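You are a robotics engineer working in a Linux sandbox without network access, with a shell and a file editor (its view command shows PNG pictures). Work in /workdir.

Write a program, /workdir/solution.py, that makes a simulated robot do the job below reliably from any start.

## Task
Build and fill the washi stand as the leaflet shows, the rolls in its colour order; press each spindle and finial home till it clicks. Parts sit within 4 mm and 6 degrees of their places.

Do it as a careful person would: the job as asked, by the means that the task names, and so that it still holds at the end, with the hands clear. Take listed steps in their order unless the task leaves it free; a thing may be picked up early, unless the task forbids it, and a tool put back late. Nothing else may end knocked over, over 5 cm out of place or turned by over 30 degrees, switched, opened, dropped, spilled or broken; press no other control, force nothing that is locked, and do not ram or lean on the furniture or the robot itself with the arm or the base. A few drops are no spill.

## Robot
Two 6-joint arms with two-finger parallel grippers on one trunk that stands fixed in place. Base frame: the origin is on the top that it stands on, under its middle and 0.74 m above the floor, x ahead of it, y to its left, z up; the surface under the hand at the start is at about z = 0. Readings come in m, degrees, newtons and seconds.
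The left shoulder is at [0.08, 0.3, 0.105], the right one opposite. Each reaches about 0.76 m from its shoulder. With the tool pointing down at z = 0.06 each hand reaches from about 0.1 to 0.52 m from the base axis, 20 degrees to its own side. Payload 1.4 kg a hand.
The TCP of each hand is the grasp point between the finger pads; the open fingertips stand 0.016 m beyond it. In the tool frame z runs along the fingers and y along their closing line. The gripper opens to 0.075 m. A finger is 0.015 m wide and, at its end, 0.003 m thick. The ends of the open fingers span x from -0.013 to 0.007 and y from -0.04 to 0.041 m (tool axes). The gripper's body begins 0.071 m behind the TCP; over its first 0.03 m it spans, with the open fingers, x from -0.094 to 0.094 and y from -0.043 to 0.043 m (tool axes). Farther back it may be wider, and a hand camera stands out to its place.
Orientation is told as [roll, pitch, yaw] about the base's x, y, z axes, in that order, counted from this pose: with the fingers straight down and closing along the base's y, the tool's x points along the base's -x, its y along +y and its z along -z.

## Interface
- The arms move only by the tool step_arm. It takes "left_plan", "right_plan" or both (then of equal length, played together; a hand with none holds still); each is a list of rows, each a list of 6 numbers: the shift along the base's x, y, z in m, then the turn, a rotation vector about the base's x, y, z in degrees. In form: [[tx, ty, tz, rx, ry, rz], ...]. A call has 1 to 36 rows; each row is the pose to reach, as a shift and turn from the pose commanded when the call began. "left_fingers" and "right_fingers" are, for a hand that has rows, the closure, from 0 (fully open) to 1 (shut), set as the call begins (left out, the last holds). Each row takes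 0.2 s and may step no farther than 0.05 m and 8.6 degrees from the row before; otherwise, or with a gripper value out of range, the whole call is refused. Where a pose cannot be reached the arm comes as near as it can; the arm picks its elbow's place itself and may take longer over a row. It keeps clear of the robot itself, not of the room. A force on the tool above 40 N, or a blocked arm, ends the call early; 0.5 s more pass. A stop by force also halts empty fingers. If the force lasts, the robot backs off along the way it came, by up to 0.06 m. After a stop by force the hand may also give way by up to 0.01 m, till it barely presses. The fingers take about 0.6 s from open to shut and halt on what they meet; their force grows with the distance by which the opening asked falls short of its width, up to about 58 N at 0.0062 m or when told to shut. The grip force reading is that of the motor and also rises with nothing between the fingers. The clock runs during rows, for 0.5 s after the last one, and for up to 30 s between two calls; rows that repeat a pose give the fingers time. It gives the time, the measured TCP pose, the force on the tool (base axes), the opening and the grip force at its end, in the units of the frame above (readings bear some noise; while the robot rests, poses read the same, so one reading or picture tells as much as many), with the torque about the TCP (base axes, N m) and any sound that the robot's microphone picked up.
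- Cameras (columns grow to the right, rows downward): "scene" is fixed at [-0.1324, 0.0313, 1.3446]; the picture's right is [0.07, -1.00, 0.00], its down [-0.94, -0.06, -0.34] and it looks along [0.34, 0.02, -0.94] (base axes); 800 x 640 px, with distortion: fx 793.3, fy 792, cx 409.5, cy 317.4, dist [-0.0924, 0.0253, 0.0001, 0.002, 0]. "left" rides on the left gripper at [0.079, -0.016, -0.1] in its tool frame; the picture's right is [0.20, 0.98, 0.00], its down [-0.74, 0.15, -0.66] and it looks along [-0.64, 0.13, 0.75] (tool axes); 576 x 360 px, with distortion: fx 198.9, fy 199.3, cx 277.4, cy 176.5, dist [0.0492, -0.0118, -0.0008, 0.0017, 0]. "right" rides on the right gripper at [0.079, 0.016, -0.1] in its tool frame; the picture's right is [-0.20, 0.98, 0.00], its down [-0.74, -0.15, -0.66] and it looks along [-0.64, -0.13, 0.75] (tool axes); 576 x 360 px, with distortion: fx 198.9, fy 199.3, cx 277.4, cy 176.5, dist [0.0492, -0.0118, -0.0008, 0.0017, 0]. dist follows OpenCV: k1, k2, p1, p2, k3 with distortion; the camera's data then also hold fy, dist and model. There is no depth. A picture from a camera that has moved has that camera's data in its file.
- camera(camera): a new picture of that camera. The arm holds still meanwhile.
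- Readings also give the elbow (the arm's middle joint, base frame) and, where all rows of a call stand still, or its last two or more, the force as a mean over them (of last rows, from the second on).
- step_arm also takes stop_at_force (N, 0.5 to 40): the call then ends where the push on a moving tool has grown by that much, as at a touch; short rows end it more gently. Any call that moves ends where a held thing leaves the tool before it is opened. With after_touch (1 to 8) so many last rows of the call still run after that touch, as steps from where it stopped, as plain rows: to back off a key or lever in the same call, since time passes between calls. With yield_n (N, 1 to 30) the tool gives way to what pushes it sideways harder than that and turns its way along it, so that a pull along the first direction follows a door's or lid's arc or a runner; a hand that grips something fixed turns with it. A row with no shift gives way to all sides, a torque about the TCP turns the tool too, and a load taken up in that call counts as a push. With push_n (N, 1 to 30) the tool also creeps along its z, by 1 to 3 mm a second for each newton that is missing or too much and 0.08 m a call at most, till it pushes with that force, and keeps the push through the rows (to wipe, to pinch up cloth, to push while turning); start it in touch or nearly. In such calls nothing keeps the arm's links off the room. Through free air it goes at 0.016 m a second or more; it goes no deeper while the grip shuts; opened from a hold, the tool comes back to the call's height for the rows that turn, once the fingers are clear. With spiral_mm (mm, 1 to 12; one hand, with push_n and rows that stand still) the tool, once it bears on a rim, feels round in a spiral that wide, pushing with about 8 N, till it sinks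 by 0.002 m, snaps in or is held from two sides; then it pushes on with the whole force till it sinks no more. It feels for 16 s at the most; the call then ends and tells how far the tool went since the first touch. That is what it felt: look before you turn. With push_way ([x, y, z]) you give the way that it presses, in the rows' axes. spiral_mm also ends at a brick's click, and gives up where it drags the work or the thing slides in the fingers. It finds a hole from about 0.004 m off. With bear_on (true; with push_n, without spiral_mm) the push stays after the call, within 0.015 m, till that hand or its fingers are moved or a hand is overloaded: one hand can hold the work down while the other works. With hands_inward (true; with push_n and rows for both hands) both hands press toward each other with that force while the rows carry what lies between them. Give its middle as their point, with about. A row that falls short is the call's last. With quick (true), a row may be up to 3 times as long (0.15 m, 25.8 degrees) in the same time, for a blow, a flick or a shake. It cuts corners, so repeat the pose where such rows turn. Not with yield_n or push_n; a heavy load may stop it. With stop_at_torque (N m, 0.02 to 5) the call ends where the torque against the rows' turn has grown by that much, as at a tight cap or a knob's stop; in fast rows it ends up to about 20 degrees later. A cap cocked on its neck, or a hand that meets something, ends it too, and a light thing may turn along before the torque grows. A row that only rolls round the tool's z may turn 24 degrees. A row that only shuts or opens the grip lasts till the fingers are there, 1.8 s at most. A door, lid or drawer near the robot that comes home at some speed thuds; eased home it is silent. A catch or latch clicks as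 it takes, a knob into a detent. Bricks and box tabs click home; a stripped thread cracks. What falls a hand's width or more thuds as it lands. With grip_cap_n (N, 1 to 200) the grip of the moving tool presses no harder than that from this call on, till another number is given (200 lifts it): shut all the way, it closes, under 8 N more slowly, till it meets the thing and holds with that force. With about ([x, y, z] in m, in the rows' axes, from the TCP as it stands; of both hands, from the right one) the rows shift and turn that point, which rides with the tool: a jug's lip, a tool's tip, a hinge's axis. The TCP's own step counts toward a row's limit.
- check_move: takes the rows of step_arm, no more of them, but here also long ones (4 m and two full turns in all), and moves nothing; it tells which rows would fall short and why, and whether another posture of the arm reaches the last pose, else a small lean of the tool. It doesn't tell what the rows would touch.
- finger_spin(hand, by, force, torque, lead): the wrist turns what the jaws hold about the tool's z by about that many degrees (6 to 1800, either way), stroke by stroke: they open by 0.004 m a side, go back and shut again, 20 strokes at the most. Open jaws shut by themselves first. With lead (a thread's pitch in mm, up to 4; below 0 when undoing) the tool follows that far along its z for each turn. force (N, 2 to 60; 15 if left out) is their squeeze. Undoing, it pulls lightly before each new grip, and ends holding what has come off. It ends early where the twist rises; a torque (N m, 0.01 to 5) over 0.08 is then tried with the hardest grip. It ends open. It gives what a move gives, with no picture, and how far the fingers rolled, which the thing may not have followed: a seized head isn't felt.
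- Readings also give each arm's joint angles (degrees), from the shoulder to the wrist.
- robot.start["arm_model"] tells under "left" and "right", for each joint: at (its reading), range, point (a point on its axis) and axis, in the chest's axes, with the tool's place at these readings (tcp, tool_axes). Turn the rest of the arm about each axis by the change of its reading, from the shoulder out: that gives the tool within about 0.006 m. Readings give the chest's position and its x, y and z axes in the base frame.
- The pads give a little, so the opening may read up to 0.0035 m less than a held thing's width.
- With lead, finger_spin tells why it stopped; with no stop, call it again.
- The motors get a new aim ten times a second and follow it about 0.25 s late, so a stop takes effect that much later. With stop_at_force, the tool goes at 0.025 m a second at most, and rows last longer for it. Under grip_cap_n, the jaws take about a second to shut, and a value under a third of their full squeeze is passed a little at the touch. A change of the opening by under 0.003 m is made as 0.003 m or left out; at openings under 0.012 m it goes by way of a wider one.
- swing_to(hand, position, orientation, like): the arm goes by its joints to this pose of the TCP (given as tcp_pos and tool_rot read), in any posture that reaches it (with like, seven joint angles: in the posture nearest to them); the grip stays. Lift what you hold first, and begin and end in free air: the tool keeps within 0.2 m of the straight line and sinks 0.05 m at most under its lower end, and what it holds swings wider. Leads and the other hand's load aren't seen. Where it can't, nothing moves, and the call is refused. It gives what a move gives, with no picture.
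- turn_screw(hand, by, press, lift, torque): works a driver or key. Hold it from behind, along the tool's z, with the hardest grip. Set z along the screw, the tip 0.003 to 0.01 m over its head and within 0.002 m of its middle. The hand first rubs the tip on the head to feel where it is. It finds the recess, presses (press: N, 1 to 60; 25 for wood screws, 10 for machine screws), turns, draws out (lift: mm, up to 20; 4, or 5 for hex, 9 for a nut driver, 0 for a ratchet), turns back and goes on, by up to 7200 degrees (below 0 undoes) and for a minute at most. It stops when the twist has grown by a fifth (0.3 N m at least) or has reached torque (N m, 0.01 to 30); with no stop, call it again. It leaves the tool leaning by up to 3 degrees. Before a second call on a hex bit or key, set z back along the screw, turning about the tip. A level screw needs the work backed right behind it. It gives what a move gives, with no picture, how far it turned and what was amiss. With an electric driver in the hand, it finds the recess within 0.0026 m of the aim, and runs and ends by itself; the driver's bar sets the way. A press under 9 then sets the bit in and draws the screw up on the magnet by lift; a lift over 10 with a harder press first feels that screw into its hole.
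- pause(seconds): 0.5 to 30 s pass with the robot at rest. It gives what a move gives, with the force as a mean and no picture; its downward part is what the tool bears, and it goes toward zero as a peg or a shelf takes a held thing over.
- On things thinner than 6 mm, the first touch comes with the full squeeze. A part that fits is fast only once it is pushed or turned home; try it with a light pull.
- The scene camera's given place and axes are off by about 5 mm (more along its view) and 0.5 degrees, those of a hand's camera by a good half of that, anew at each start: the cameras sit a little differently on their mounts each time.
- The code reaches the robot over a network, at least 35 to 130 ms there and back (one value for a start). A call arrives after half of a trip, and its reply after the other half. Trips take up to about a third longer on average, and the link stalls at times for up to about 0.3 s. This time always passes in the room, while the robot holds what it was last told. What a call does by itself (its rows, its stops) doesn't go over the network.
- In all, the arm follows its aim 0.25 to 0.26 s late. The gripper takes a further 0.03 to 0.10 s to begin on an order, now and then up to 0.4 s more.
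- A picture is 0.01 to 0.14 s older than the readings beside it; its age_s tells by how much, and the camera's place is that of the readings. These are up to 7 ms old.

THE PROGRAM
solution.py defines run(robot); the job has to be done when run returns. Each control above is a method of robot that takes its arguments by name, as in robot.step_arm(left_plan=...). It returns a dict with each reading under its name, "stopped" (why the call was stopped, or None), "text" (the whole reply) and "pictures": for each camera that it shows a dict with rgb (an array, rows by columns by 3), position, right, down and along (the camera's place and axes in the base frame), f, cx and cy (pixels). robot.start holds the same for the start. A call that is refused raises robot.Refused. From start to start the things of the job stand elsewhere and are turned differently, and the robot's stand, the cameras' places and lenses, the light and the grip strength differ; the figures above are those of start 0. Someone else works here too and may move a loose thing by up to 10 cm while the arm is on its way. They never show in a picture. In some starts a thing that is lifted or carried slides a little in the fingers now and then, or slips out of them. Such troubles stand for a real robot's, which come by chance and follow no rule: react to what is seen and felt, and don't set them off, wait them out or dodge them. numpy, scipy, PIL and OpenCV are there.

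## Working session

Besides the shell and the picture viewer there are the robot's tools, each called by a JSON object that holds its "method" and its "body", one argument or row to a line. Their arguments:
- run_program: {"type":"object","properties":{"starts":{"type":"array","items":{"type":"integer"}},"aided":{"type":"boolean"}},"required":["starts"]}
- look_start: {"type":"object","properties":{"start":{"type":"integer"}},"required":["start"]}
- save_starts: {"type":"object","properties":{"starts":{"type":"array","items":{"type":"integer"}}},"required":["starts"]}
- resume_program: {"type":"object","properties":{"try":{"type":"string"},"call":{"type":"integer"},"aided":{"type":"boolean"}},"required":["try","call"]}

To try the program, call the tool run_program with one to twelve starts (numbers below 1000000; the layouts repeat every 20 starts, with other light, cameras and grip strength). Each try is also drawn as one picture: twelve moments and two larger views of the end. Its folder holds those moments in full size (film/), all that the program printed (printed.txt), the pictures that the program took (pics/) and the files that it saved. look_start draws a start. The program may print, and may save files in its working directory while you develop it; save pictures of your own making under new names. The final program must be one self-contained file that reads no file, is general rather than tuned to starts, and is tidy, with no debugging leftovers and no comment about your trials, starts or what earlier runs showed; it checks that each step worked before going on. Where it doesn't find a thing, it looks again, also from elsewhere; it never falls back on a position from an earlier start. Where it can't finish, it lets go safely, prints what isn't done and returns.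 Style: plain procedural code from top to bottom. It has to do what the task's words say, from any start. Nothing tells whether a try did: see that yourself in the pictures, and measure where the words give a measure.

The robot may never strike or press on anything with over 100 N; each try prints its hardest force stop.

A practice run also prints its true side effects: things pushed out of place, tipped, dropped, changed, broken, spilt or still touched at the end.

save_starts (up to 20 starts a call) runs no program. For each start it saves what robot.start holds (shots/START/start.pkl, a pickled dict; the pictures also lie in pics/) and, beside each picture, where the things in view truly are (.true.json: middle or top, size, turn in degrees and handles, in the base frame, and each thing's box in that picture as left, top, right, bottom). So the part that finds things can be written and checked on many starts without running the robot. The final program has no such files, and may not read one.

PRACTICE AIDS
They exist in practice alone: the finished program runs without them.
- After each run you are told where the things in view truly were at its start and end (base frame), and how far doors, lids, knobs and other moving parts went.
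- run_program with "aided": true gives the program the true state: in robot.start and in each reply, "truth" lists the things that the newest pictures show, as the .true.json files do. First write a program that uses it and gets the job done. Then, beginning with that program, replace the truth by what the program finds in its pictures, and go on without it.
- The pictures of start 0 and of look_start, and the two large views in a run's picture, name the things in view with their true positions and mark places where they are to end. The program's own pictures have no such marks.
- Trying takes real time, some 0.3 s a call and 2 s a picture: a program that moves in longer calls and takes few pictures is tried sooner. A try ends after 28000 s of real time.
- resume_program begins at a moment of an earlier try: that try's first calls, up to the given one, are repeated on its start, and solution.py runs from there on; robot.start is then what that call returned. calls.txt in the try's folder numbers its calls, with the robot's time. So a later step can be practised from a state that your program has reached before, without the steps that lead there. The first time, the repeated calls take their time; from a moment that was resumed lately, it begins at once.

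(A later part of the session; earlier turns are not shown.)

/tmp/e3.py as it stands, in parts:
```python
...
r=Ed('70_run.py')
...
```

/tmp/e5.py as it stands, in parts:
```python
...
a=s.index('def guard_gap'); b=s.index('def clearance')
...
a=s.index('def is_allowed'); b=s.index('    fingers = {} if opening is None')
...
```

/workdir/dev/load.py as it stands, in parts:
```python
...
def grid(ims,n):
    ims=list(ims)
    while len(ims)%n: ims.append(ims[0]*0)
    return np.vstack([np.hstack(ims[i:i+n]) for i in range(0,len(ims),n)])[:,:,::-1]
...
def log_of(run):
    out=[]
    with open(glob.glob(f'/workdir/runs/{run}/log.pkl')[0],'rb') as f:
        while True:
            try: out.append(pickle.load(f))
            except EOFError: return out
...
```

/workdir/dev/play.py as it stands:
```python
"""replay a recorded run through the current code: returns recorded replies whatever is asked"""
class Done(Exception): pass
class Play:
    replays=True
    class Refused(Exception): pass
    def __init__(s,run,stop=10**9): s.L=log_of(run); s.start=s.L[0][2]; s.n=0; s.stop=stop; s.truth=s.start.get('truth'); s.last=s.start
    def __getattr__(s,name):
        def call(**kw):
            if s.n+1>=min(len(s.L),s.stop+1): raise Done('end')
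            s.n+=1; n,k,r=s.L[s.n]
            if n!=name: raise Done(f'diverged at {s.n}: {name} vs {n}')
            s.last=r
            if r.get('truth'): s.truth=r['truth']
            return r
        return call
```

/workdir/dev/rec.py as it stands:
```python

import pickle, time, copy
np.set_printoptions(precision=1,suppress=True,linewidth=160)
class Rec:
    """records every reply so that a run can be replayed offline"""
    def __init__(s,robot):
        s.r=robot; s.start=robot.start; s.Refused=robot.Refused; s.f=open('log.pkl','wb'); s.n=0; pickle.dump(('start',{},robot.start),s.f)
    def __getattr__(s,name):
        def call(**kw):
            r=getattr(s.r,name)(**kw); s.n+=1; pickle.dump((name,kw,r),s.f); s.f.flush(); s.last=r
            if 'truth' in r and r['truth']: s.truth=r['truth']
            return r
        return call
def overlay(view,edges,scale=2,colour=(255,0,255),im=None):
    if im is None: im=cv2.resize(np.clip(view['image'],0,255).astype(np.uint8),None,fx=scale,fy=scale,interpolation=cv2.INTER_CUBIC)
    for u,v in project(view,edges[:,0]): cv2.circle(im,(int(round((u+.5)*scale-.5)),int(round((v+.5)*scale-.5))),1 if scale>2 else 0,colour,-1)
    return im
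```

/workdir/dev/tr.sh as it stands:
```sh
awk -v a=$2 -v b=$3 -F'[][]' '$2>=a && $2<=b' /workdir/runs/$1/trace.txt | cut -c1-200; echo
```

```bash
cd /workdir && export OMP_NUM_THREADS=1 OPENBLAS_NUM_THREADS=1 && cat > dev/short.py <<'E'
import pickle,glob,sys,re,collections
cm=collections.Counter()
for d in sorted(sum([glob.glob(f'/workdir/runs/{p}_*') for p in sys.argv[1:]],[])):
    try: f=open(d+'/log.pkl','rb')
    except: continue
    n=-1
    while True:
        try: name,kw,r=pickle.load(f); n+=1
        except EOFError: break
        t=r.get('text','')
        if name=='check_move': cm[re.sub(r'[\d.]+','#',t)[:260]]+=1
        elif name=='step_arm' and ('short' in t or r['stopped']):
            rows=len(kw.get('left_plan') or kw.get('right_plan'))
            print(d[-12:],n,rows,[l[-110:] for l in t.split('\n') if 'short' in l],r['stopped'])
for k,v in cm.most_common(8): print(v,repr(k))
E
python3 dev/short.py 026 024 025 023 022 | cut -c1-260
```

```text
/022_start56 24 1 [] stopped in row 1 (right hand): the force on the tool passed its limit at 40 N (the readings are from after the stop); the commanded pose is now the measured one
/022_start56 43 32 [" as far as the arm can: row 31 (row 31: the arm would meet the robot's body; short by 0.008 m and 4.0 degrees)"] None
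/022_start56 51 1 [] stopped in row 1 (right hand): the force on the tool passed its limit at 40 N (the readings are from after the stop); the commanded pose is now the measured one
/022_start56 53 24 ["ed as far as the arm can: row 6 (row 6: the arm would meet the robot's body; short by 0.005 m and 3.0 degrees)"] None
/023_start56 31 4 [] stopped in row 4 (right hand): the held thing left the tool; the commanded pose is now the measured one
/024_start56 37 3 ["ed as far as the arm can: row 2 (row 2: the arm would meet the robot's body; short by 0.007 m and 2.0 degrees)"] None
/024_start56 227 1 [] stopped in row 1 (left hand): the force on the tool passed its limit at 90 N (the readings are from after the stop); the commanded pose is now the measured one
/024_start76 67 3 ["ed as far as the arm can: row 2 (row 2: the arm would meet the robot's body; short by 0.005 m and 1.0 degrees)"] None
/024_start76 398 2 ["ed as far as the arm can: row 1 (row 1: the arm would meet the robot's body; short by 0.004 m and 0.0 degrees)"] None
/024_start76 399 2 ["ed as far as the arm can: row 1 (row 1: the arm would meet the robot's body; short by 0.004 m and 0.0 degrees)"] None
/024_start76 400 2 ["ed as far as the arm can: row 1 (row 1: the arm would meet the robot's body; short by 0.004 m and 0.0 degrees)"] None
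/024_start76 401 3 ["ed as far as the arm can: row 1 (row 1: the arm would meet the robot's body; short by 0.011 m and 0.0 degrees)"] None
/024_start76 416 4 [] stopped in row 4 (right hand): the held thing left the tool; the commanded pose is now the measured one
/024_start76 432 4 [] stopped in row 4 (right hand): the held thing left the tool; the commanded pose is now the measured one
/024_start76 434 20 ['hed as far as the arm can: row 19 (row 19: the arm would meet the other arm; short by 0.005 m and 1.0 degrees)'] None
/024_start76 582 4 [] stopped in row 4 (left hand): the held thing left the tool; the commanded pose is now the measured one
/024_start96 76 3 ["ed as far as the arm can: row 2 (row 2: the arm would meet the robot's body; short by 0.005 m and 1.0 degrees)"] None
/024_start96 400 2 ["ed as far as the arm can: row 1 (row 1: the arm would meet the robot's body; short by 0.011 m and 1.0 degrees)"] None
/024_start96 401 2 ["hed as far as the arm can: row 1 (row 1: the arm would meet the robot's body; short by 0.01 m and 1.0 degrees)"] None
/024_start96 402 2 ["hed as far as the arm can: row 1 (row 1: the arm would meet the robot's body; short by 0.01 m and 1.0 degrees)"] None
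/024_start96 403 2 ["ed as far as the arm can: row 1 (row 1: the arm would meet the robot's body; short by 0.009 m and 1.0 degrees)"] None
/024_start96 404 2 ["ed as far as the arm can: row 1 (row 1: the arm would meet the robot's body; short by 0.011 m and 1.0 degrees)"] None
/024_start96 405 3 ["ed as far as the arm can: row 1 (row 1: the arm would meet the robot's body; short by 0.012 m and 1.0 degrees)"] None
/024_start96 406 4 ["hed as far as the arm can: row 1 (row 1: the arm would meet the robot's body; short by 0.01 m and 0.0 degrees)"] None
026_start116 382 16 [] stopped in row 3 (right hand): the arm was blocked (arm near the robot's body); the commanded pose is now the measured one
026_start116 384 16 ["ed as far as the arm can: row 3 (row 3: the arm would meet the robot's body; short by 0.004 m and 6.0 degrees)"] None
026_start116 403 4 [] stopped in row 4 (right hand): the held thing left the tool; the commanded pose is now the measured one
026_start116 418 2 [] stopped in row 2 (left hand): the force on the tool passed its limit at 40 N (the readings are from after the stop); the commanded pose is now the measured one
026_start136 38 3 ["ed as far as the arm can: row 1 (row 1: the arm would meet the robot's body; short by 0.004 m and 1.0 degrees)"] None
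026_start136 39 3 ["ed as far as the arm can: row 1 (row 1: the arm would meet the robot's body; short by 0.011 m and 2.0 degrees)"] None
026_start136 40 3 ["ed as far as the arm can: row 1 (row 1: the arm would meet the robot's body; short by 0.009 m and 2.0 degrees)"] None
026_start136 41 3 ["ed as far as the arm can: row 1 (row 1: the arm would meet the robot's body; short by 0.009 m and 2.0 degrees)"] None
026_start136 362 4 [] stopped in row 4 (right hand): the held thing left the tool; the commanded pose is now the measured one
026_start136 377 4 [] stopped in row 4 (right hand): the held thing left the tool; the commanded pose is now the measured one
/026_start56 39 3 ["ed as far as the arm can: row 2 (row 2: the arm would meet the robot's body; short by 0.004 m and 1.0 degrees)"] None
/026_start56 350 30 [" as far as the arm can: row 29 (row 29: the arm would meet the robot's body; short by 0.007 m and 3.0 degrees)"] None
353 'every row is in reach'
8 'right hand would fall short: row #, #, #, #, #, #, #, #, #, #, #, #, #, # (row #: joint # at its end (# is at the shoulder); short by # m and # degrees; another posture of the arm reaches the last pose)'
3 'right hand would fall short: row #, #, #, #, #, #, #, #, #, #, #, #, #, #, # (row #: joint # at its end (# is at the shoulder); short by # m and # degrees; another posture of the arm reaches the last pose)'
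2 "right hand would fall short: row #, #, #, #, #, #, #, #, #, #, #, #, #, #, #, #, # (row #: the arm would meet the robot's body; short by # m and # degrees; no clear posture reaches the last pose from here)"
2 "right hand would fall short: row #, #, #, #, #, #, #, #, #, #, #, #, # (row #: the arm would meet the robot's body; short by # m and # degrees; no clear posture reaches the last pose from here)"
2 'left hand would fall short: row #, # (row #: the arm would meet the other arm; short by # m and # degrees; another posture of the arm reaches the last pose)'
2 'right hand would fall short: row #, #, #, #, #, #, #, #, #, #, #, # (row #: joint # at its end (# is at the shoulder); short by # m and # degrees; another posture of the arm reaches the last pose)'
2 'left hand would fall short: row #, #, # (row #: the arm would meet the other arm; short by # m and # degrees; another posture of the arm reaches the last pose)'
```

```bash
cd /workdir && export OMP_NUM_THREADS=1 OPENBLAS_NUM_THREADS=1 && cat dev/rp.py; cat dev/shim.py | head -30; bash dev/tr.sh 026_start116 375 425; ls runs/026_start116
```

```text
"""replay a run with the solution that made it; keeps the state at the measure_hold / chosen calls"""
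import sys,io,contextlib,glob,pickle,copy
sys.path.insert(0,'/workdir/dev')
def replay(sol,run,stop,hooks=None,quiet=True):
    G={}; exec(compile(open(sol).read(),sol,'exec'),G)
    def log_of(run):
        out=[]
        with open(glob.glob(f'/workdir/runs/{run}/log.pkl')[0],'rb') as f:
            while True:
                try: out.append(pickle.load(f))
                except EOFError: return out
    G['log_of']=log_of; exec(open('/workdir/dev/play.py').read(),G)
    robot=G['Play'](run,stop)
    for name,h in (hooks or {}).items():
        def mk(f,h):
            def g(*a,**k):
                r=f(*a,**k); h(G,robot.n,r,*a); return r
            return g
        G[name]=mk(G[name],h)
    with contextlib.redirect_stdout(io.StringIO()) if quiet else contextlib.nullcontext():
        try: G['run'](robot)
        except G['Done'] as e: G['why']=str(e)
    return G
if __name__=='__main__':
    # usage: rp.py sol run stop  -> /tmp/state_<run>.pkl with every look's view and state
    S={}
    def keep(G,n,r,*a):
        v=a[0] if isinstance(a[0],dict) else r
        S[n]=({k:x for k,x in v.items() if k in ('name','camera','blockers','focal','centre','lens','tool','settled')},copy.deepcopy(G['world']),copy.deepcopy(G['arms']))
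    def keep2(G,n,r,*a): S[n]=(None,copy.deepcopy(G['world']),copy.deepcopy(G['arms']))
    G=replay(sys.argv[1],sys.argv[2],int(sys.argv[3]),{'look':keep,'measure_hold':keep,'step':keep2,'scene_view':lambda G,n,r,*a:keep(G,n,r,r)}); print(G.get('why'))
    pickle.dump(S,open(f'/tmp/state_{sys.argv[2]}.pkl','wb'))

def truth_things(truth):
    return truth['things'] if isinstance(truth,dict) else truth
def truth_parts(truth):
    parts={}; k=0
    for t in truth_things(truth):
        c=np.array(t['centre'],float); n=t['name'].split()[0]
        if 'roll' in t['name']: parts[n]=frame(c)
        elif 'finial' in t['name']:
            k+=1; parts[f'finial {k}']=frame(c-[0,0,FINIAL_H/2])
        elif 'spindle' in t['name']:
            a=np.radians(t['yaw']-90); ax=UP if t['tilt']<45 else np.array([np.cos(a),np.sin(a),0])
            parts[n]=frame_along(c-ax*(BODY[n]+STUD-TENON)/2,ax)
    return parts
BOARDS=[(.37,.05),(.32,0),(.37,.05),(.37,-.05),(.37,-.05),(.37,-.05),(.32,-.05),(.32,0),(.32,-.1),(.37,.15),(.32,0),(.37,-.15),(.37,-.05),(.32,-.05),(.37,0),(.37,.15),(.32,-.1),(.37,-.1),(.37,.05),(.37,-.15)]
def truth_world(truth):
    world['parts']=truth_parts(truth); world['fitted']=[]
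    c=world['parts']['tall'][:3,3]
    world['board']=frame([round(c[0]-RACK_AHEAD,2),round(c[1],2),0]); world['base']=world['board']@frame([BASE_AHEAD,0,0])
[375]    look r 0/0.00 0.0d 0.0mm stand 0/0.00 UNSETTLED
[375]    refit 62 m0.95 c0.76 [-2.4  2.   0.3]
[380] !! black: the fingers did not close on it
[382]   STOP None stopped in row 3 (right hand): the arm was blocked (arm near the robot's body); the commanded pose is now the measured one ['add_part']
[383] !! black: the right arm was stopped: stopped in row 3 (right hand): the arm was blocked (arm near the robot's body); the commanded pose is now the measured one
[384] !! black: the right arm did not get there
[388]    look r 439/0.87 0.5d 3.6mm stand 288/0.76 
[388]    spot right  ['black'] missing []
[388]  plan black 0.15 left at [  25.8 -175.4    7.2] ax [-0.0, 0.0, 1.0] lean 20 w10 o26 RELAY
[391]   NOT ALLOWED left hand would fall short: row 24, 27, 28, 33, 34 (row 24: the arm would meet the other arm; short by 0.005 m and 1.0 degrees; another posture of the arm reaches the last pose)
[391]  plan black 0.01 right at [  25.8 -175.4    7.2] ax [-0.0, 0.0, 1.0] lean 5 w10 o26 RELAY
[393]   NOT ALLOWED right hand would fall short: row 21 (row 21: the arm would meet the robot's body; short by 0.011 m and 318.0 degrees; another posture of the arm reaches the last pose)
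[393]  plan black 0.01 left at [  25.8 -175.4    7.2] ax [-0.0, 0.0, 1.0] lean 20 w10 o26 RELAY
[395]   NOT ALLOWED left hand would fall short: row 28 (row 28: the arm would meet the other arm; short by 0.007 m and 0.0 degrees; another posture of the arm reaches the last pose)
[395]  plan black 0.01 right at [  25.8 -175.4    7.2] ax [-0.0, 0.0, 1.0] lean 15 w10 o26 RELAY
[399]    look r 127/0.94 0.5d 2.4mm stand 18/0.86 
[399]    refit 67 m0.93 c0.79 [-1.1  0.3 -0. ]
[402]   gripped black 0.0096 off [-0.2 -0.3  0.6]
[403] !! black: it slipped from the fingers
[406]    look l 380/0.88 0.5d 5.6mm stand 218/0.73 
[406]    spot left  ['black'] missing []
[409]    look r 479/0.76 0.6d 2.7mm stand 287/0.66 
[409]    spot right  ['black'] missing []
[409]  plan black 0.38 left at [  27.9 -167.7    7.1] ax [0.0, 0.0, 1.0] lean 45 w43 o59 
[414]    look l 149/0.84 0.8d 4.7mm stand 0/0.00 
[414]    refit 53 m0.83 c0.73 [-2.3 -1.6  0.7]
[418]   STOP None stopped in row 2 (left hand): the force on the tool passed its limit at 40 N (the readings are from after the stop); the commanded pose is now the measured one ['add_part', 'close_on
[422]   gripped black 0.0429 off [ 1.6  3.5 -3.1]
[424]    look l 124/0.85 0.8d 4.4mm stand 0/0.00 
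[424]    hold 109 m0.82/0.82 s0.71 shift 6.1

calls.txt
film
film.png
log.pkl
pics
printed.txt
solution.py
trace.txt
```

```bash
cd /workdir && bash dev/tr.sh 026_start116 505 625; grep -h "press " runs/026_*/trace.txt | awk '{print $3,$5}' | sort -k2 -n | awk '{printf "%s:%s ",$1,$2}'
```

```text
[507]   sink 5 short 8.2 off [-0.6  0.3 13. ] F [-0.6  0.   5.2]
[508]   feel 0.003 off [-0.3  0.3 13. ]
[509]   feel 0.006 off [-0.2  0.  13.2]
[511]    look l 548/0.90 0.3d 2.0mm stand 384/0.78 
[511]    hold 99 m0.64/0.41 s0.77 shift 0.1
[514]   sink 8 short 4.6 off [ 2.8 -0.4 12.6] F [ 0.9 -1.9  3.7]
[515]   feel 0.003 off [ 3.  -0.9 12.9]
[516]   feel 0.006 off [ 5.9 -1.6 12.9]
[518]    look l 530/0.88 0.4d 1.5mm stand 350/0.77 
[518]    hold 99 m0.60/0.59 s0.79 shift 0.3
[525]   sink 8 short 5.5 off [-0.3 -2.2 13.1] F [-0.1 -3.3  5.9]
[526]   feel 0.003 off [ 0.  -2.  13.2]
[527]   feel 0.006 off [ 0.6 -2.7 13.4]
[529]    look l 550/0.89 0.4d 1.7mm stand 376/0.79 
[529]    hold 100 m0.62/0.47 s0.75 shift 0.2
[534]   sink 8 short 4.6 off [ 2.6 -0.8 12.7] F [ 0.6 -2.8  6.5]
[535]   feel 0.003 off [ 2.9 -0.9 13.1]
[536]   feel 0.006 off [ 3.9 -1.  13.1]
[538]    look l 535/0.89 0.4d 1.5mm stand 355/0.77 
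[538]    hold 100 m0.60/0.31 s0.73 shift 0.2
[540]   sink 8 short 4.6 off [ 1.8  0.8 12.3] F [ 0.4 -3.1  2.9]
[541]   feel 0.003 off [1.4 1.8 6.9]
[542]   feel 0.006 off [0.4 1.4 7.2]
[544]    look l 542/0.88 0.3d 1.6mm stand 369/0.79 
[544]    hold 101 m0.68/0.67 s0.81 shift 0.1
[551]   sink 7 short 5.8 off [ 0.2 -1.2 13.1] F [ 0.3 -4.2  4.7]
[552]   feel 0.003 off [ 0.5 -1.1 13.3]
[553]   feel 0.006 off [-0.  -1.6 13.4]
[555]    look l 552/0.89 0.4d 1.5mm stand 377/0.79 
[555]    hold 101 m0.62/0.34 s0.78 shift 0.2
[562]   sink 8 short 5.0 off [ 0.   0.6 13.2] F [ 1.2 -2.9  3.2]
[563]   feel 0.003 off [1.  1.3 7.5]
[564]   feel 0.006 off [0.7 1.  8.1]
[566]    look l 540/0.89 0.4d 1.7mm stand 361/0.79 
[566]    hold 101 m0.65/0.36 s0.74 shift 0.1
[573]   sink 8 short 5.4 off [-1.4 -3.2 13.5] F [ 0.6 -2.1  2.2]
[574]   feel 0.003 off [-1.2 -3.1 13.6]
[575]   feel 0.006 off [ 0.6 -4.4 13.7]
[577]    look l 557/0.90 0.4d 1.7mm stand 377/0.79 
[577]    hold 102 m0.64/0.54 s0.75 shift 0.1
[581]   sink 9 short 4.2 off [-2.7 -0.9 12.8] F [ 0.8 -2.4  3.3]
[582]   feel 0.003 off [-2.4 -0.8 12.8]
[583]   feel 0.006 off [-2.1 -1.4 13.1]
[585]    look l 563/0.89 0.3d 1.3mm stand 386/0.80 
[585]    hold 101 m0.63/0.56 s0.85 shift 0.1
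[590]   sink 8 short 5.1 off [-1.8  0.5 12.9] F [ 0.8 -3.2  4.8]
[591]   feel 0.003 off [-0.8  0.2 13. ]
[592]   feel 0.006 off [-0.1  0.7 11.8]
[594]    look l 546/0.91 0.4d 1.3mm stand 371/0.81 
[594]    hold 101 m0.66/0.62 s0.80 shift 0.1
[598]   sink 8 short 4.9 off [-1.2 -2.2 12.8] F [ 0.6 -3.   4.6]
[599]   feel 0.003 off [-1.4 -2.3 12.9]
[600]   feel 0.006 off [-0.6 -2.6 13.3]
[601] !! finial 1: it does not go in
[603]    look l 492/0.83 0.1d 1.1mm stand 216/0.74 
[603]    hold 100 m0.47/0.51 s0.63 shift 0.3
[609]    look l 475/0.73 0.2d 1.1mm stand 86/0.91 
[609]    spot left  ['finial 1'] missing []
[609]  plan finial 1 1.04 left at [240.3 104.9  18.6] ax [-0.0, -0.0, 1.0] lean -5 w34 o50 
[613]    look l 501/0.77 0.4d 1.2mm stand 170/0.74 
[613]    refit 15 m0.57 c0.91 [-0.8  0.9  0.1]
[617]   gripped finial 1 0.0333 off [ 0.3 -0.6 -0. ]
[619]    look l 554/0.78 0.3d 0.9mm stand 231/0.71 
[619]    hold 93 m0.55/0.57 s0.72 shift 1.5
[621]    look l 562/0.86 0.4d 1.5mm stand 384/0.77 
[621]    hold 94 m0.64/0.61 s0.74 shift 0.2

True:0.000 True:0.001 True:0.001 True:0.002 True:0.002 True:0.002 True:0.002 True:0.002 True:0.002 True:0.002 True:0.003 True:0.003 True:0.003 True:0.003 True:0.003 True:0.003 True:0.003 True:0.003 True:0.003 True:0.003 True:0.003 True:0.003 True:0.004 True:0.004 True:0.004 True:0.004 True:0.004 True:0.004 True:0.004 True:0.004 True:0.004 True:0.004 True:0.004 True:0.004 True:0.004 True:0.004 True:0.004 True:0.004 True:0.004 True:0.004 True:0.004 True:0.004 True:0.004 True:0.004 True:0.004 True:0.005 True:0.005 True:0.005 True:0.005 True:0.005 True:0.005 True:0.006 True:0.006 True:0.006 True:0.006 True:0.017 True:0.026 True:0.027 True:0.027 True:0.049 True:0.053 True:0.054 True:0.058 True:0.063 True:0.063 True:0.063 True:0.065 True:0.069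 True:0.069 True:0.070 True:0.070 True:0.071 
```

```bash
cd /workdir && export OMP_NUM_THREADS=1 OPENBLAS_NUM_THREADS=1 && python3 - <<'E'
exec(open('dev/load.py').read())
L=log_of('026_start116')
np.set_printoptions(precision=4)
for n in list(range(373,386))+list(range(412,425)):
    name,kw,r=L[n]
    h='left' if 'left_plan' in kw else 'right'
    if name=='step_arm': print(n,h,len(kw[h+'_plan']),np.array(kw[h+'_plan'][-1]),r[h+'_tcp_pos'],r[h+'_wrist_force'],r[h+'_width'],r[h+'_grasp_force'])
E
cat > dev/forces.py <<'E'
import pickle,glob,sys,re,collections,numpy as np
for d in sorted(sum([glob.glob(f'/workdir/runs/{p}_*') for p in sys.argv[1:]],[])):
    try: f=open(d+'/log.pkl','rb')
    except: continue
    n=-1; out=[]
    while True:
        try: name,kw,r=pickle.load(f); n+=1
        except EOFError: break
        if name=='step_arm':
            h='left' if 'left_plan' in kw else 'right'
            F=np.array(r[h+'_wrist_force'])
            if np.linalg.norm(F)>12 and not (len(kw[h+'_plan'])==3 and r[h+'_grasp_force']>30): out.append(f"{n}:{F.round(0).astype(int).tolist()}w{r[h+'_width']*1000:.0f}z{r[h+'_tcp_pos'][2]*1000:.0f}")
    print(d[-12:],' '.join(out))
E
python3 dev/forces.py 026
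```

```text
374 right 25 [ -0.0069   0.0083  -0.039    6.5007  10.1094 105.1385] [0.0209, -0.152, 0.0709] [1.0, 2.8, 2.1] 0.0264 0.0
376 right 3 [-0.0005 -0.0006 -0.0291 -0.5806 -0.0586 -0.2968] [0.0207, -0.1535, 0.0429] [-0.5, 0.1, 0.1] 0.0264 0.1
377 right 2 [ 0.0004  0.002  -0.0014  0.3103 -0.1331 -0.1413] [0.0206, -0.1512, 0.0411] [-0.9, -0.1, -0.1] 0.0264 0.1
378 right 2 [ 0.0004 -0.0002 -0.0177  0.3087 -0.1339 -0.1413] [0.0213, -0.1522, 0.0224] [-0.3, 0.0, 0.5] 0.0264 0.1
379 right 1 [0. 0. 0. 0. 0. 0.] [0.0217, -0.1524, 0.0219] [-1.0, 0.3, -0.2] 0.012 8.1
380 right 1 [0. 0. 0. 0. 0. 0.] [0.0217, -0.1525, 0.0219] [0.7, 0.5, 0.6] 0.0258 0.1
381 right 3 [ 0.     -0.0001  0.03    0.0024  0.0011  0.    ] [0.0224, -0.1524, 0.0505] [-0.3, 0.5, -0.6] 0.0258 0.0
382 right 16 [   0.0054   -0.0069    0.0559   -6.3489   -9.7677 -103.9552] [0.0193, -0.1425, 0.0549] [0.8, 1.1, -0.6] 0.0747 0.0
383 right 3 [0. 0. 0. 0. 0. 0.] [0.0194, -0.1428, 0.0549] [-0.4, 0.7, -0.7] 0.0747 0.0
384 right 16 [   0.0084   -0.0165    0.0515   -8.4587   -8.4387 -100.8379] [0.0268, -0.1444, 0.062] [-0.9, -0.5, -0.6] 0.0747 0.0
413 left 24 [  -0.189    -0.4875   -0.0988  -28.3912  -19.8936 -132.7392] [0.0551, -0.146, 0.0592] [0.1, 0.3, -0.6] 0.0588 0.1
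415 left 3 [-0.0044 -0.0066 -0.0237 -0.8093  0.8239 -3.1053] [0.0514, -0.1495, 0.0409] [0.2, 1.1, 2.1] 0.0588 0.1
416 left 2 [ 0.0013 -0.0008 -0.0079  0.0685 -0.375  -0.7082] [0.0525, -0.1499, 0.037] [0.5, 4.7, 4.1] 0.0585 0.1
417 left 2 [ 0.0003  0.     -0.0044  0.2827  0.0215  0.1716] [0.0535, -0.1502, 0.0342] [0.3, 4.7, 5.2] 0.0585 0.0
418 left 2 [-0.0006  0.0004 -0.0198  0.3756  0.0704 -0.0017] [0.0556, -0.1488, 0.0175] [0.3, 0.0, 0.4] 0.0588 0.0
419 left 2 [-0.0025 -0.0005 -0.0036  0.0787 -0.0712 -0.5416] [0.0551, -0.15, 0.0173] [0.0, 0.6, 2.1] 0.0588 0.0
420 left 2 [-0.002   0.0007 -0.0034  0.3226  0.1282 -0.3151] [0.0548, -0.1501, 0.0171] [1.1, 5.0, 2.7] 0.0588 0.0
421 left 2 [-0.0017  0.0009 -0.0032  0.2455  0.1748 -0.216 ] [0.0547, -0.1498, 0.0168] [1.6, 4.0, 5.2] 0.0585 0.1
422 left 1 [0. 0. 0. 0. 0. 0.] [0.0516, -0.1527, 0.0166] [1.2, 1.3, 4.4] 0.0429 15.3
423 left 4 [-0.      0.0002  0.0552 -0.0346 -0.0037  0.    ] [0.049, -0.1482, 0.0586] [0.5, -0.6, -1.1] 0.0429 15.9
026_start116 
026_start136 
/026_start56 
/026_start62 
/026_start63 
/026_start64 
/026_start65 
/026_start66 
/026_start67 
/026_start68 
/026_start69 
/026_start70 412:[-6, -11, -2]w50z86 433:[4, 12, 2]w33z100
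```

```bash
cd /workdir && export OMP_NUM_THREADS=1 OPENBLAS_NUM_THREADS=1 && grep -A4 "w10 o" runs/02[3-6]_*/trace.txt | grep -i "black\|slip" | cut -c1-170; python3 - <<'E'
exec(open('dev/load.py').read())
L=log_of('026_start136')
np.set_printoptions(precision=4)
ims=[]
for n in list(range(356,395)):
    name,kw,r=L[n]
    h='left' if 'left_plan' in kw else 'right'
    if name=='step_arm': print(n,h,len(kw[h+'_plan']),np.array(kw[h+'_plan'][-1][:3]),r[h+'_tcp_pos'],r[h+'_tool_rot'],r[h+'_wrist_force'],r[h+'_width'],r[h+'_grasp_force'],r.get('heard'))
    elif name=='camera': ims.append(r['pictures'][kw['camera']]['rgb']); print(n,'cam')
cv2.imwrite('/tmp/a.png',grid([i for i in ims if i.shape[0]==360][:6],3))
E
```

```text
runs/023_start19/trace.txt:[29]  plan black 0.50 right at [ 176.2 -332.5    7.6] ax [0.0, -0.0, 1.0] lean 10 w10 o26 RELAY
runs/023_start19/trace.txt-[36]   gripped black 0.0097 off [ 1.2 -0.2  0. ]
runs/023_start56/trace.txt:[11]  plan black 0.50 left at [  22.9 -173.8    7.8] ax [0.0, -0.0, 1.0] lean 25 w10 o26 RELAY
runs/023_start56/trace.txt:[20]  plan black 0.46 right at [  22.9 -173.8    7.8] ax [0.0, -0.0, 1.0] lean 20 w10 o26 RELAY
runs/023_start56/trace.txt-[30]   gripped black 0.0098 off [ 0.1 -0.5  0.2]
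runs/023_start56/trace.txt-[31] !! black it slipped from the fingers
runs/023_start56/trace.txt:[37]  plan black 0.50 right at [  23.2 -170.5    7.6] ax [0.0, 0.0, 1.0] lean 20 w10 o26 RELAY
runs/023_start56/trace.txt-[45]   gripped black 0.011 off [0.2 0.1 0.2]
runs/024_start76/trace.txt:[387]  plan black 0.21 left at [  41.3 -166.2    7.2] ax [0.0, 0.0, 1.0] lean 20 w10 o26 RELAY
runs/024_start76/trace.txt-[390]  plan black 0.16 left at [  41.3 -166.2    7.2] ax [0.0, 0.0, 1.0] lean 40 w43 o59 
runs/024_start76/trace.txt:[407]  plan black 0.04 right at [  41.3 -166.     7.2] ax [-0.0, 0.0, 1.0] lean 15 w10 o26 RELAY
runs/024_start76/trace.txt-[415]   gripped black 0.0112 off [ 0.3 -0.3  0.3]
runs/024_start76/trace.txt-[416] !! black: it slipped from the fingers
runs/024_start76/trace.txt:[422]  plan black 0.11 right at [  37.2 -167.4    7.2] ax [0.0, 0.0, 1.0] lean 15 w10 o26 RELAY
runs/024_start76/trace.txt-[431]   gripped black 0.0109 off [-0.5 -0.7  0.5]
runs/024_start76/trace.txt-[432] !! black: it slipped from the fingers
runs/024_start96/trace.txt:[411]  plan black 0.19 left at [  44.1 -164.9    7.1] ax [0.0, 0.0, 1.0] lean 20 w10 o26 RELAY
runs/024_start96/trace.txt:[414]  plan black 0.01 right at [  44.1 -164.9    7.1] ax [0.0, 0.0, 1.0] lean 5 w10 o26 RELAY
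runs/024_start96/trace.txt:[416]  plan black 0.01 right at [  44.1 -164.9    7.1] ax [0.0, 0.0, 1.0] lean 5 w10 o26 RELAY
runs/024_start96/trace.txt-[424] !! black: the fingers did not close on it
runs/026_start116/trace.txt:[371]  plan black 0.14 right at [  26.8 -174.6    7.2] ax [-0.0, 0.0, 1.0] lean 5 w10 o26 RELAY
runs/026_start116/trace.txt-[380] !! black: the fingers did not close on it
runs/026_start116/trace.txt:[388]  plan black 0.15 left at [  25.8 -175.4    7.2] ax [-0.0, 0.0, 1.0] lean 20 w10 o26 RELAY
runs/026_start116/trace.txt:[391]  plan black 0.01 right at [  25.8 -175.4    7.2] ax [-0.0, 0.0, 1.0] lean 5 w10 o26 RELAY
runs/026_start116/trace.txt:[393]  plan black 0.01 left at [  25.8 -175.4    7.2] ax [-0.0, 0.0, 1.0] lean 20 w10 o26 RELAY
runs/026_start116/trace.txt:[395]  plan black 0.01 right at [  25.8 -175.4    7.2] ax [-0.0, 0.0, 1.0] lean 15 w10 o26 RELAY
runs/026_start116/trace.txt-[402]   gripped black 0.0096 off [-0.2 -0.3  0.6]
runs/026_start116/trace.txt-[403] !! black: it slipped from the fingers
runs/026_start136/trace.txt:[351]  plan black 0.21 left at [  36.3 -180.3    7.2] ax [-0.0, 0.0, 1.0] lean 20 w10 o26 RELAY
runs/026_start136/trace.txt:[353]  plan black 0.01 right at [  36.3 -180.3    7.2] ax [-0.0, 0.0, 1.0] lean 5 w10 o26 RELAY
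runs/026_start136/trace.txt-[361]   gripped black 0.0114 off [-0.2  0.2  1.1]
runs/026_start136/trace.txt-[362] !! black: it slipped from the fingers
runs/026_start136/trace.txt:[368]  plan black 0.21 right at [  33.2 -175.9    7.3] ax [-0.0, 0.0, 1.0] lean 15 w10 o26 RELAY
runs/026_start136/trace.txt-[376]   gripped black 0.0094 off [-0.3 -0.2 -0.6]
runs/026_start136/trace.txt-[377] !! black: it slipped from the fingers
runs/026_start136/trace.txt:[383]  plan black 0.40 right at [  25.9 -171.3    7.2] ax [-0.0, 0.01, 1.0] lean 15 w10 o26 RELAY
runs/026_start136/trace.txt-[391]   gripped black 0.01 off [-0.5  1.   0.8]
runs/026_start56/trace.txt:[344]  plan black 0.21 left at [  24.2 -174.9    7.3] ax [-0.0, 0.0, 1.0] lean 20 w10 o26 RELAY
runs/026_start56/trace.txt-[347]  plan black 0.11 right at [  24.2 -174.9    7.3] ax [-0.0, 0.0, 1.0] lean -15 w43 o59 
356 right 35 [-0.1753  0.2443 -0.0943] [0.0304, -0.156, 0.0695] [-0.9, -5.7, -169.3] [1.2, -0.1, 0.6] 0.0262 0.1 None
357 cam
358 right 3 [-0.0032  0.0048 -0.0276] [0.0262, -0.1513, 0.0429] [-1.1, -6.1, -169.3] [0.1, 0.2, 0.8] 0.0262 0.0 None
359 right 2 [ 0.0011 -0.0005 -0.0186] [0.0282, -0.1519, 0.0228] [-1.0, -6.1, -169.4] [-0.6, -1.0, 0.4] 0.0262 0.0 None
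360 right 2 [-0.0009  0.0001  0.0015] [0.0278, -0.1522, 0.0233] [-1.4, -6.1, -169.2] [0.2, -1.3, -2.1] 0.0262 0.1 None
361 right 1 [0. 0. 0.] [0.0275, -0.152, 0.0232] [-1.4, -6.1, -169.1] [0.9, -0.5, 0.1] 0.0114 6.0 None
362 right 4 [-0.0002  0.0006  0.0549] [0.0269, -0.1511, 0.0784] [-1.3, -6.1, -168.9] [-0.1, -1.0, 0.3] 0.0 19.2 None
363 right 36 [ 0.1765 -0.2486  0.0799] [0.2028, -0.3988, 0.1592] [0.1, -19.3, -33.6] [0.7, -0.1, 0.9] 0.0 19.3 None
364 left 20 [-0.1722 -0.4485  0.009 ] [0.0692, -0.0983, 0.1588] [-1.5, -17.0, -108.7] [-0.5, -7.5, 3.5] 0.075 0.1 None
365 cam
366 left 20 [ 0.1673  0.4476 -0.0032] [0.2349, 0.3463, 0.1553] [-0.6, -15.8, 17.7] [2.2, -1.5, 2.0] 0.075 0.0 None
367 right 24 [-0.1772  0.2401 -0.0519] [0.0265, -0.1583, 0.1071] [0.9, 4.6, 103.0] [-0.2, 0.1, 0.6] 0.075 0.1 None
368 cam
369 right 1 [0. 0. 0.] [0.0265, -0.1583, 0.1062] [0.8, 5.1, 103.1] [0.2, -0.8, 0.3] 0.0262 0.0 None
371 right 14 [-0.01    0.0044 -0.0353] [0.0156, -0.1547, 0.071] [1.0, -14.1, 21.0] [-0.2, 0.7, 0.2] 0.0262 0.1 None
372 cam
373 right 3 [ 0.0013  0.0028 -0.0281] [0.0167, -0.1519, 0.0428] [1.8, -14.5, 20.4] [-0.8, -0.2, 0.1] 0.0262 0.1 None
374 right 2 [ 0.0006 -0.0026 -0.0009] [0.0172, -0.1545, 0.0418] [0.9, -14.4, 20.8] [-0.2, 0.0, 0.7] 0.0262 0.1 None
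375 right 2 [ 0.0001 -0.0002 -0.0179] [0.0179, -0.1549, 0.0248] [1.0, -14.0, 20.3] [-0.6, 1.1, 0.9] 0.0262 0.1 None
376 right 1 [0. 0. 0.] [0.0177, -0.1549, 0.0243] [1.1, -14.0, 20.4] [0.2, 1.3, -0.8] 0.0094 25.5 None
377 right 4 [-0.0002  0.0006  0.0549] [0.0184, -0.1535, 0.0797] [1.5, -14.2, 20.0] [-1.6, 0.4, 0.2] 0.0 41.9 None
378 right 12 [ 0.1851 -0.2461  0.0789] [0.203, -0.3993, 0.1598] [0.0, -19.0, -33.8] [-1.2, 0.8, -0.6] 0.0 42.4 None
379 left 20 [-0.1663 -0.4459  0.0032] [0.0666, -0.0984, 0.1574] [-1.6, -17.2, -108.8] [-0.4, 2.6, -1.8] 0.075 0.1 None
380 cam
381 left 20 [ 0.1691  0.4477 -0.0024] [0.2372, 0.3489, 0.1564] [-0.3, -15.4, 18.1] [1.6, -1.6, 0.2] 0.075 0.0 None
382 right 24 [-0.1822  0.2315 -0.0516] [0.0214, -0.1682, 0.1084] [0.9, -4.3, 106.0] [-0.2, -0.6, 0.5] 0.075 0.1 None
383 cam
384 right 1 [0. 0. 0.] [0.0217, -0.1683, 0.1081] [0.9, -4.0, 106.2] [0.2, 0.7, -0.2] 0.0262 0.0 None
386 right 9 [-0.0186  0.0127 -0.0374] [0.0028, -0.156, 0.0707] [1.3, -15.0, 51.6] [0.6, -0.1, 0.1] 0.0262 0.0 None
387 cam
388 right 3 [ 0.001   0.0023 -0.0279] [0.0032, -0.1523, 0.0425] [1.6, -15.2, 51.4] [-0.5, -1.0, 0.0] 0.0262 0.0 None
389 right 2 [ 0.0007 -0.004  -0.0003] [0.0043, -0.156, 0.0423] [1.2, -14.9, 51.1] [0.5, 0.5, 0.8] 0.0262 0.1 None
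390 right 2 [-0.0003 -0.0006 -0.0181] [0.0044, -0.158, 0.0244] [1.2, -14.9, 51.1] [0.4, 0.4, -0.1] 0.0262 0.1 None
391 right 1 [0. 0. 0.] [0.0046, -0.158, 0.0233] [1.1, -14.9, 51.1] [0.8, -0.5, 0.2] 0.01 25.6 None
392 right 4 [-0.0002  0.0005  0.0549] [0.0029, -0.1586, 0.077] [0.9, -14.6, 51.1] [1.5, 1.0, -3.4] 0.0098 25.2 None
393 cam
394 right 13 [ 0.2024  0.2843 -0.0074] [0.2073, 0.128, 0.0734] [0.2, -17.3, 81.0] [-1.2, -1.9, -0.4] 0.0098 25.0 None
```

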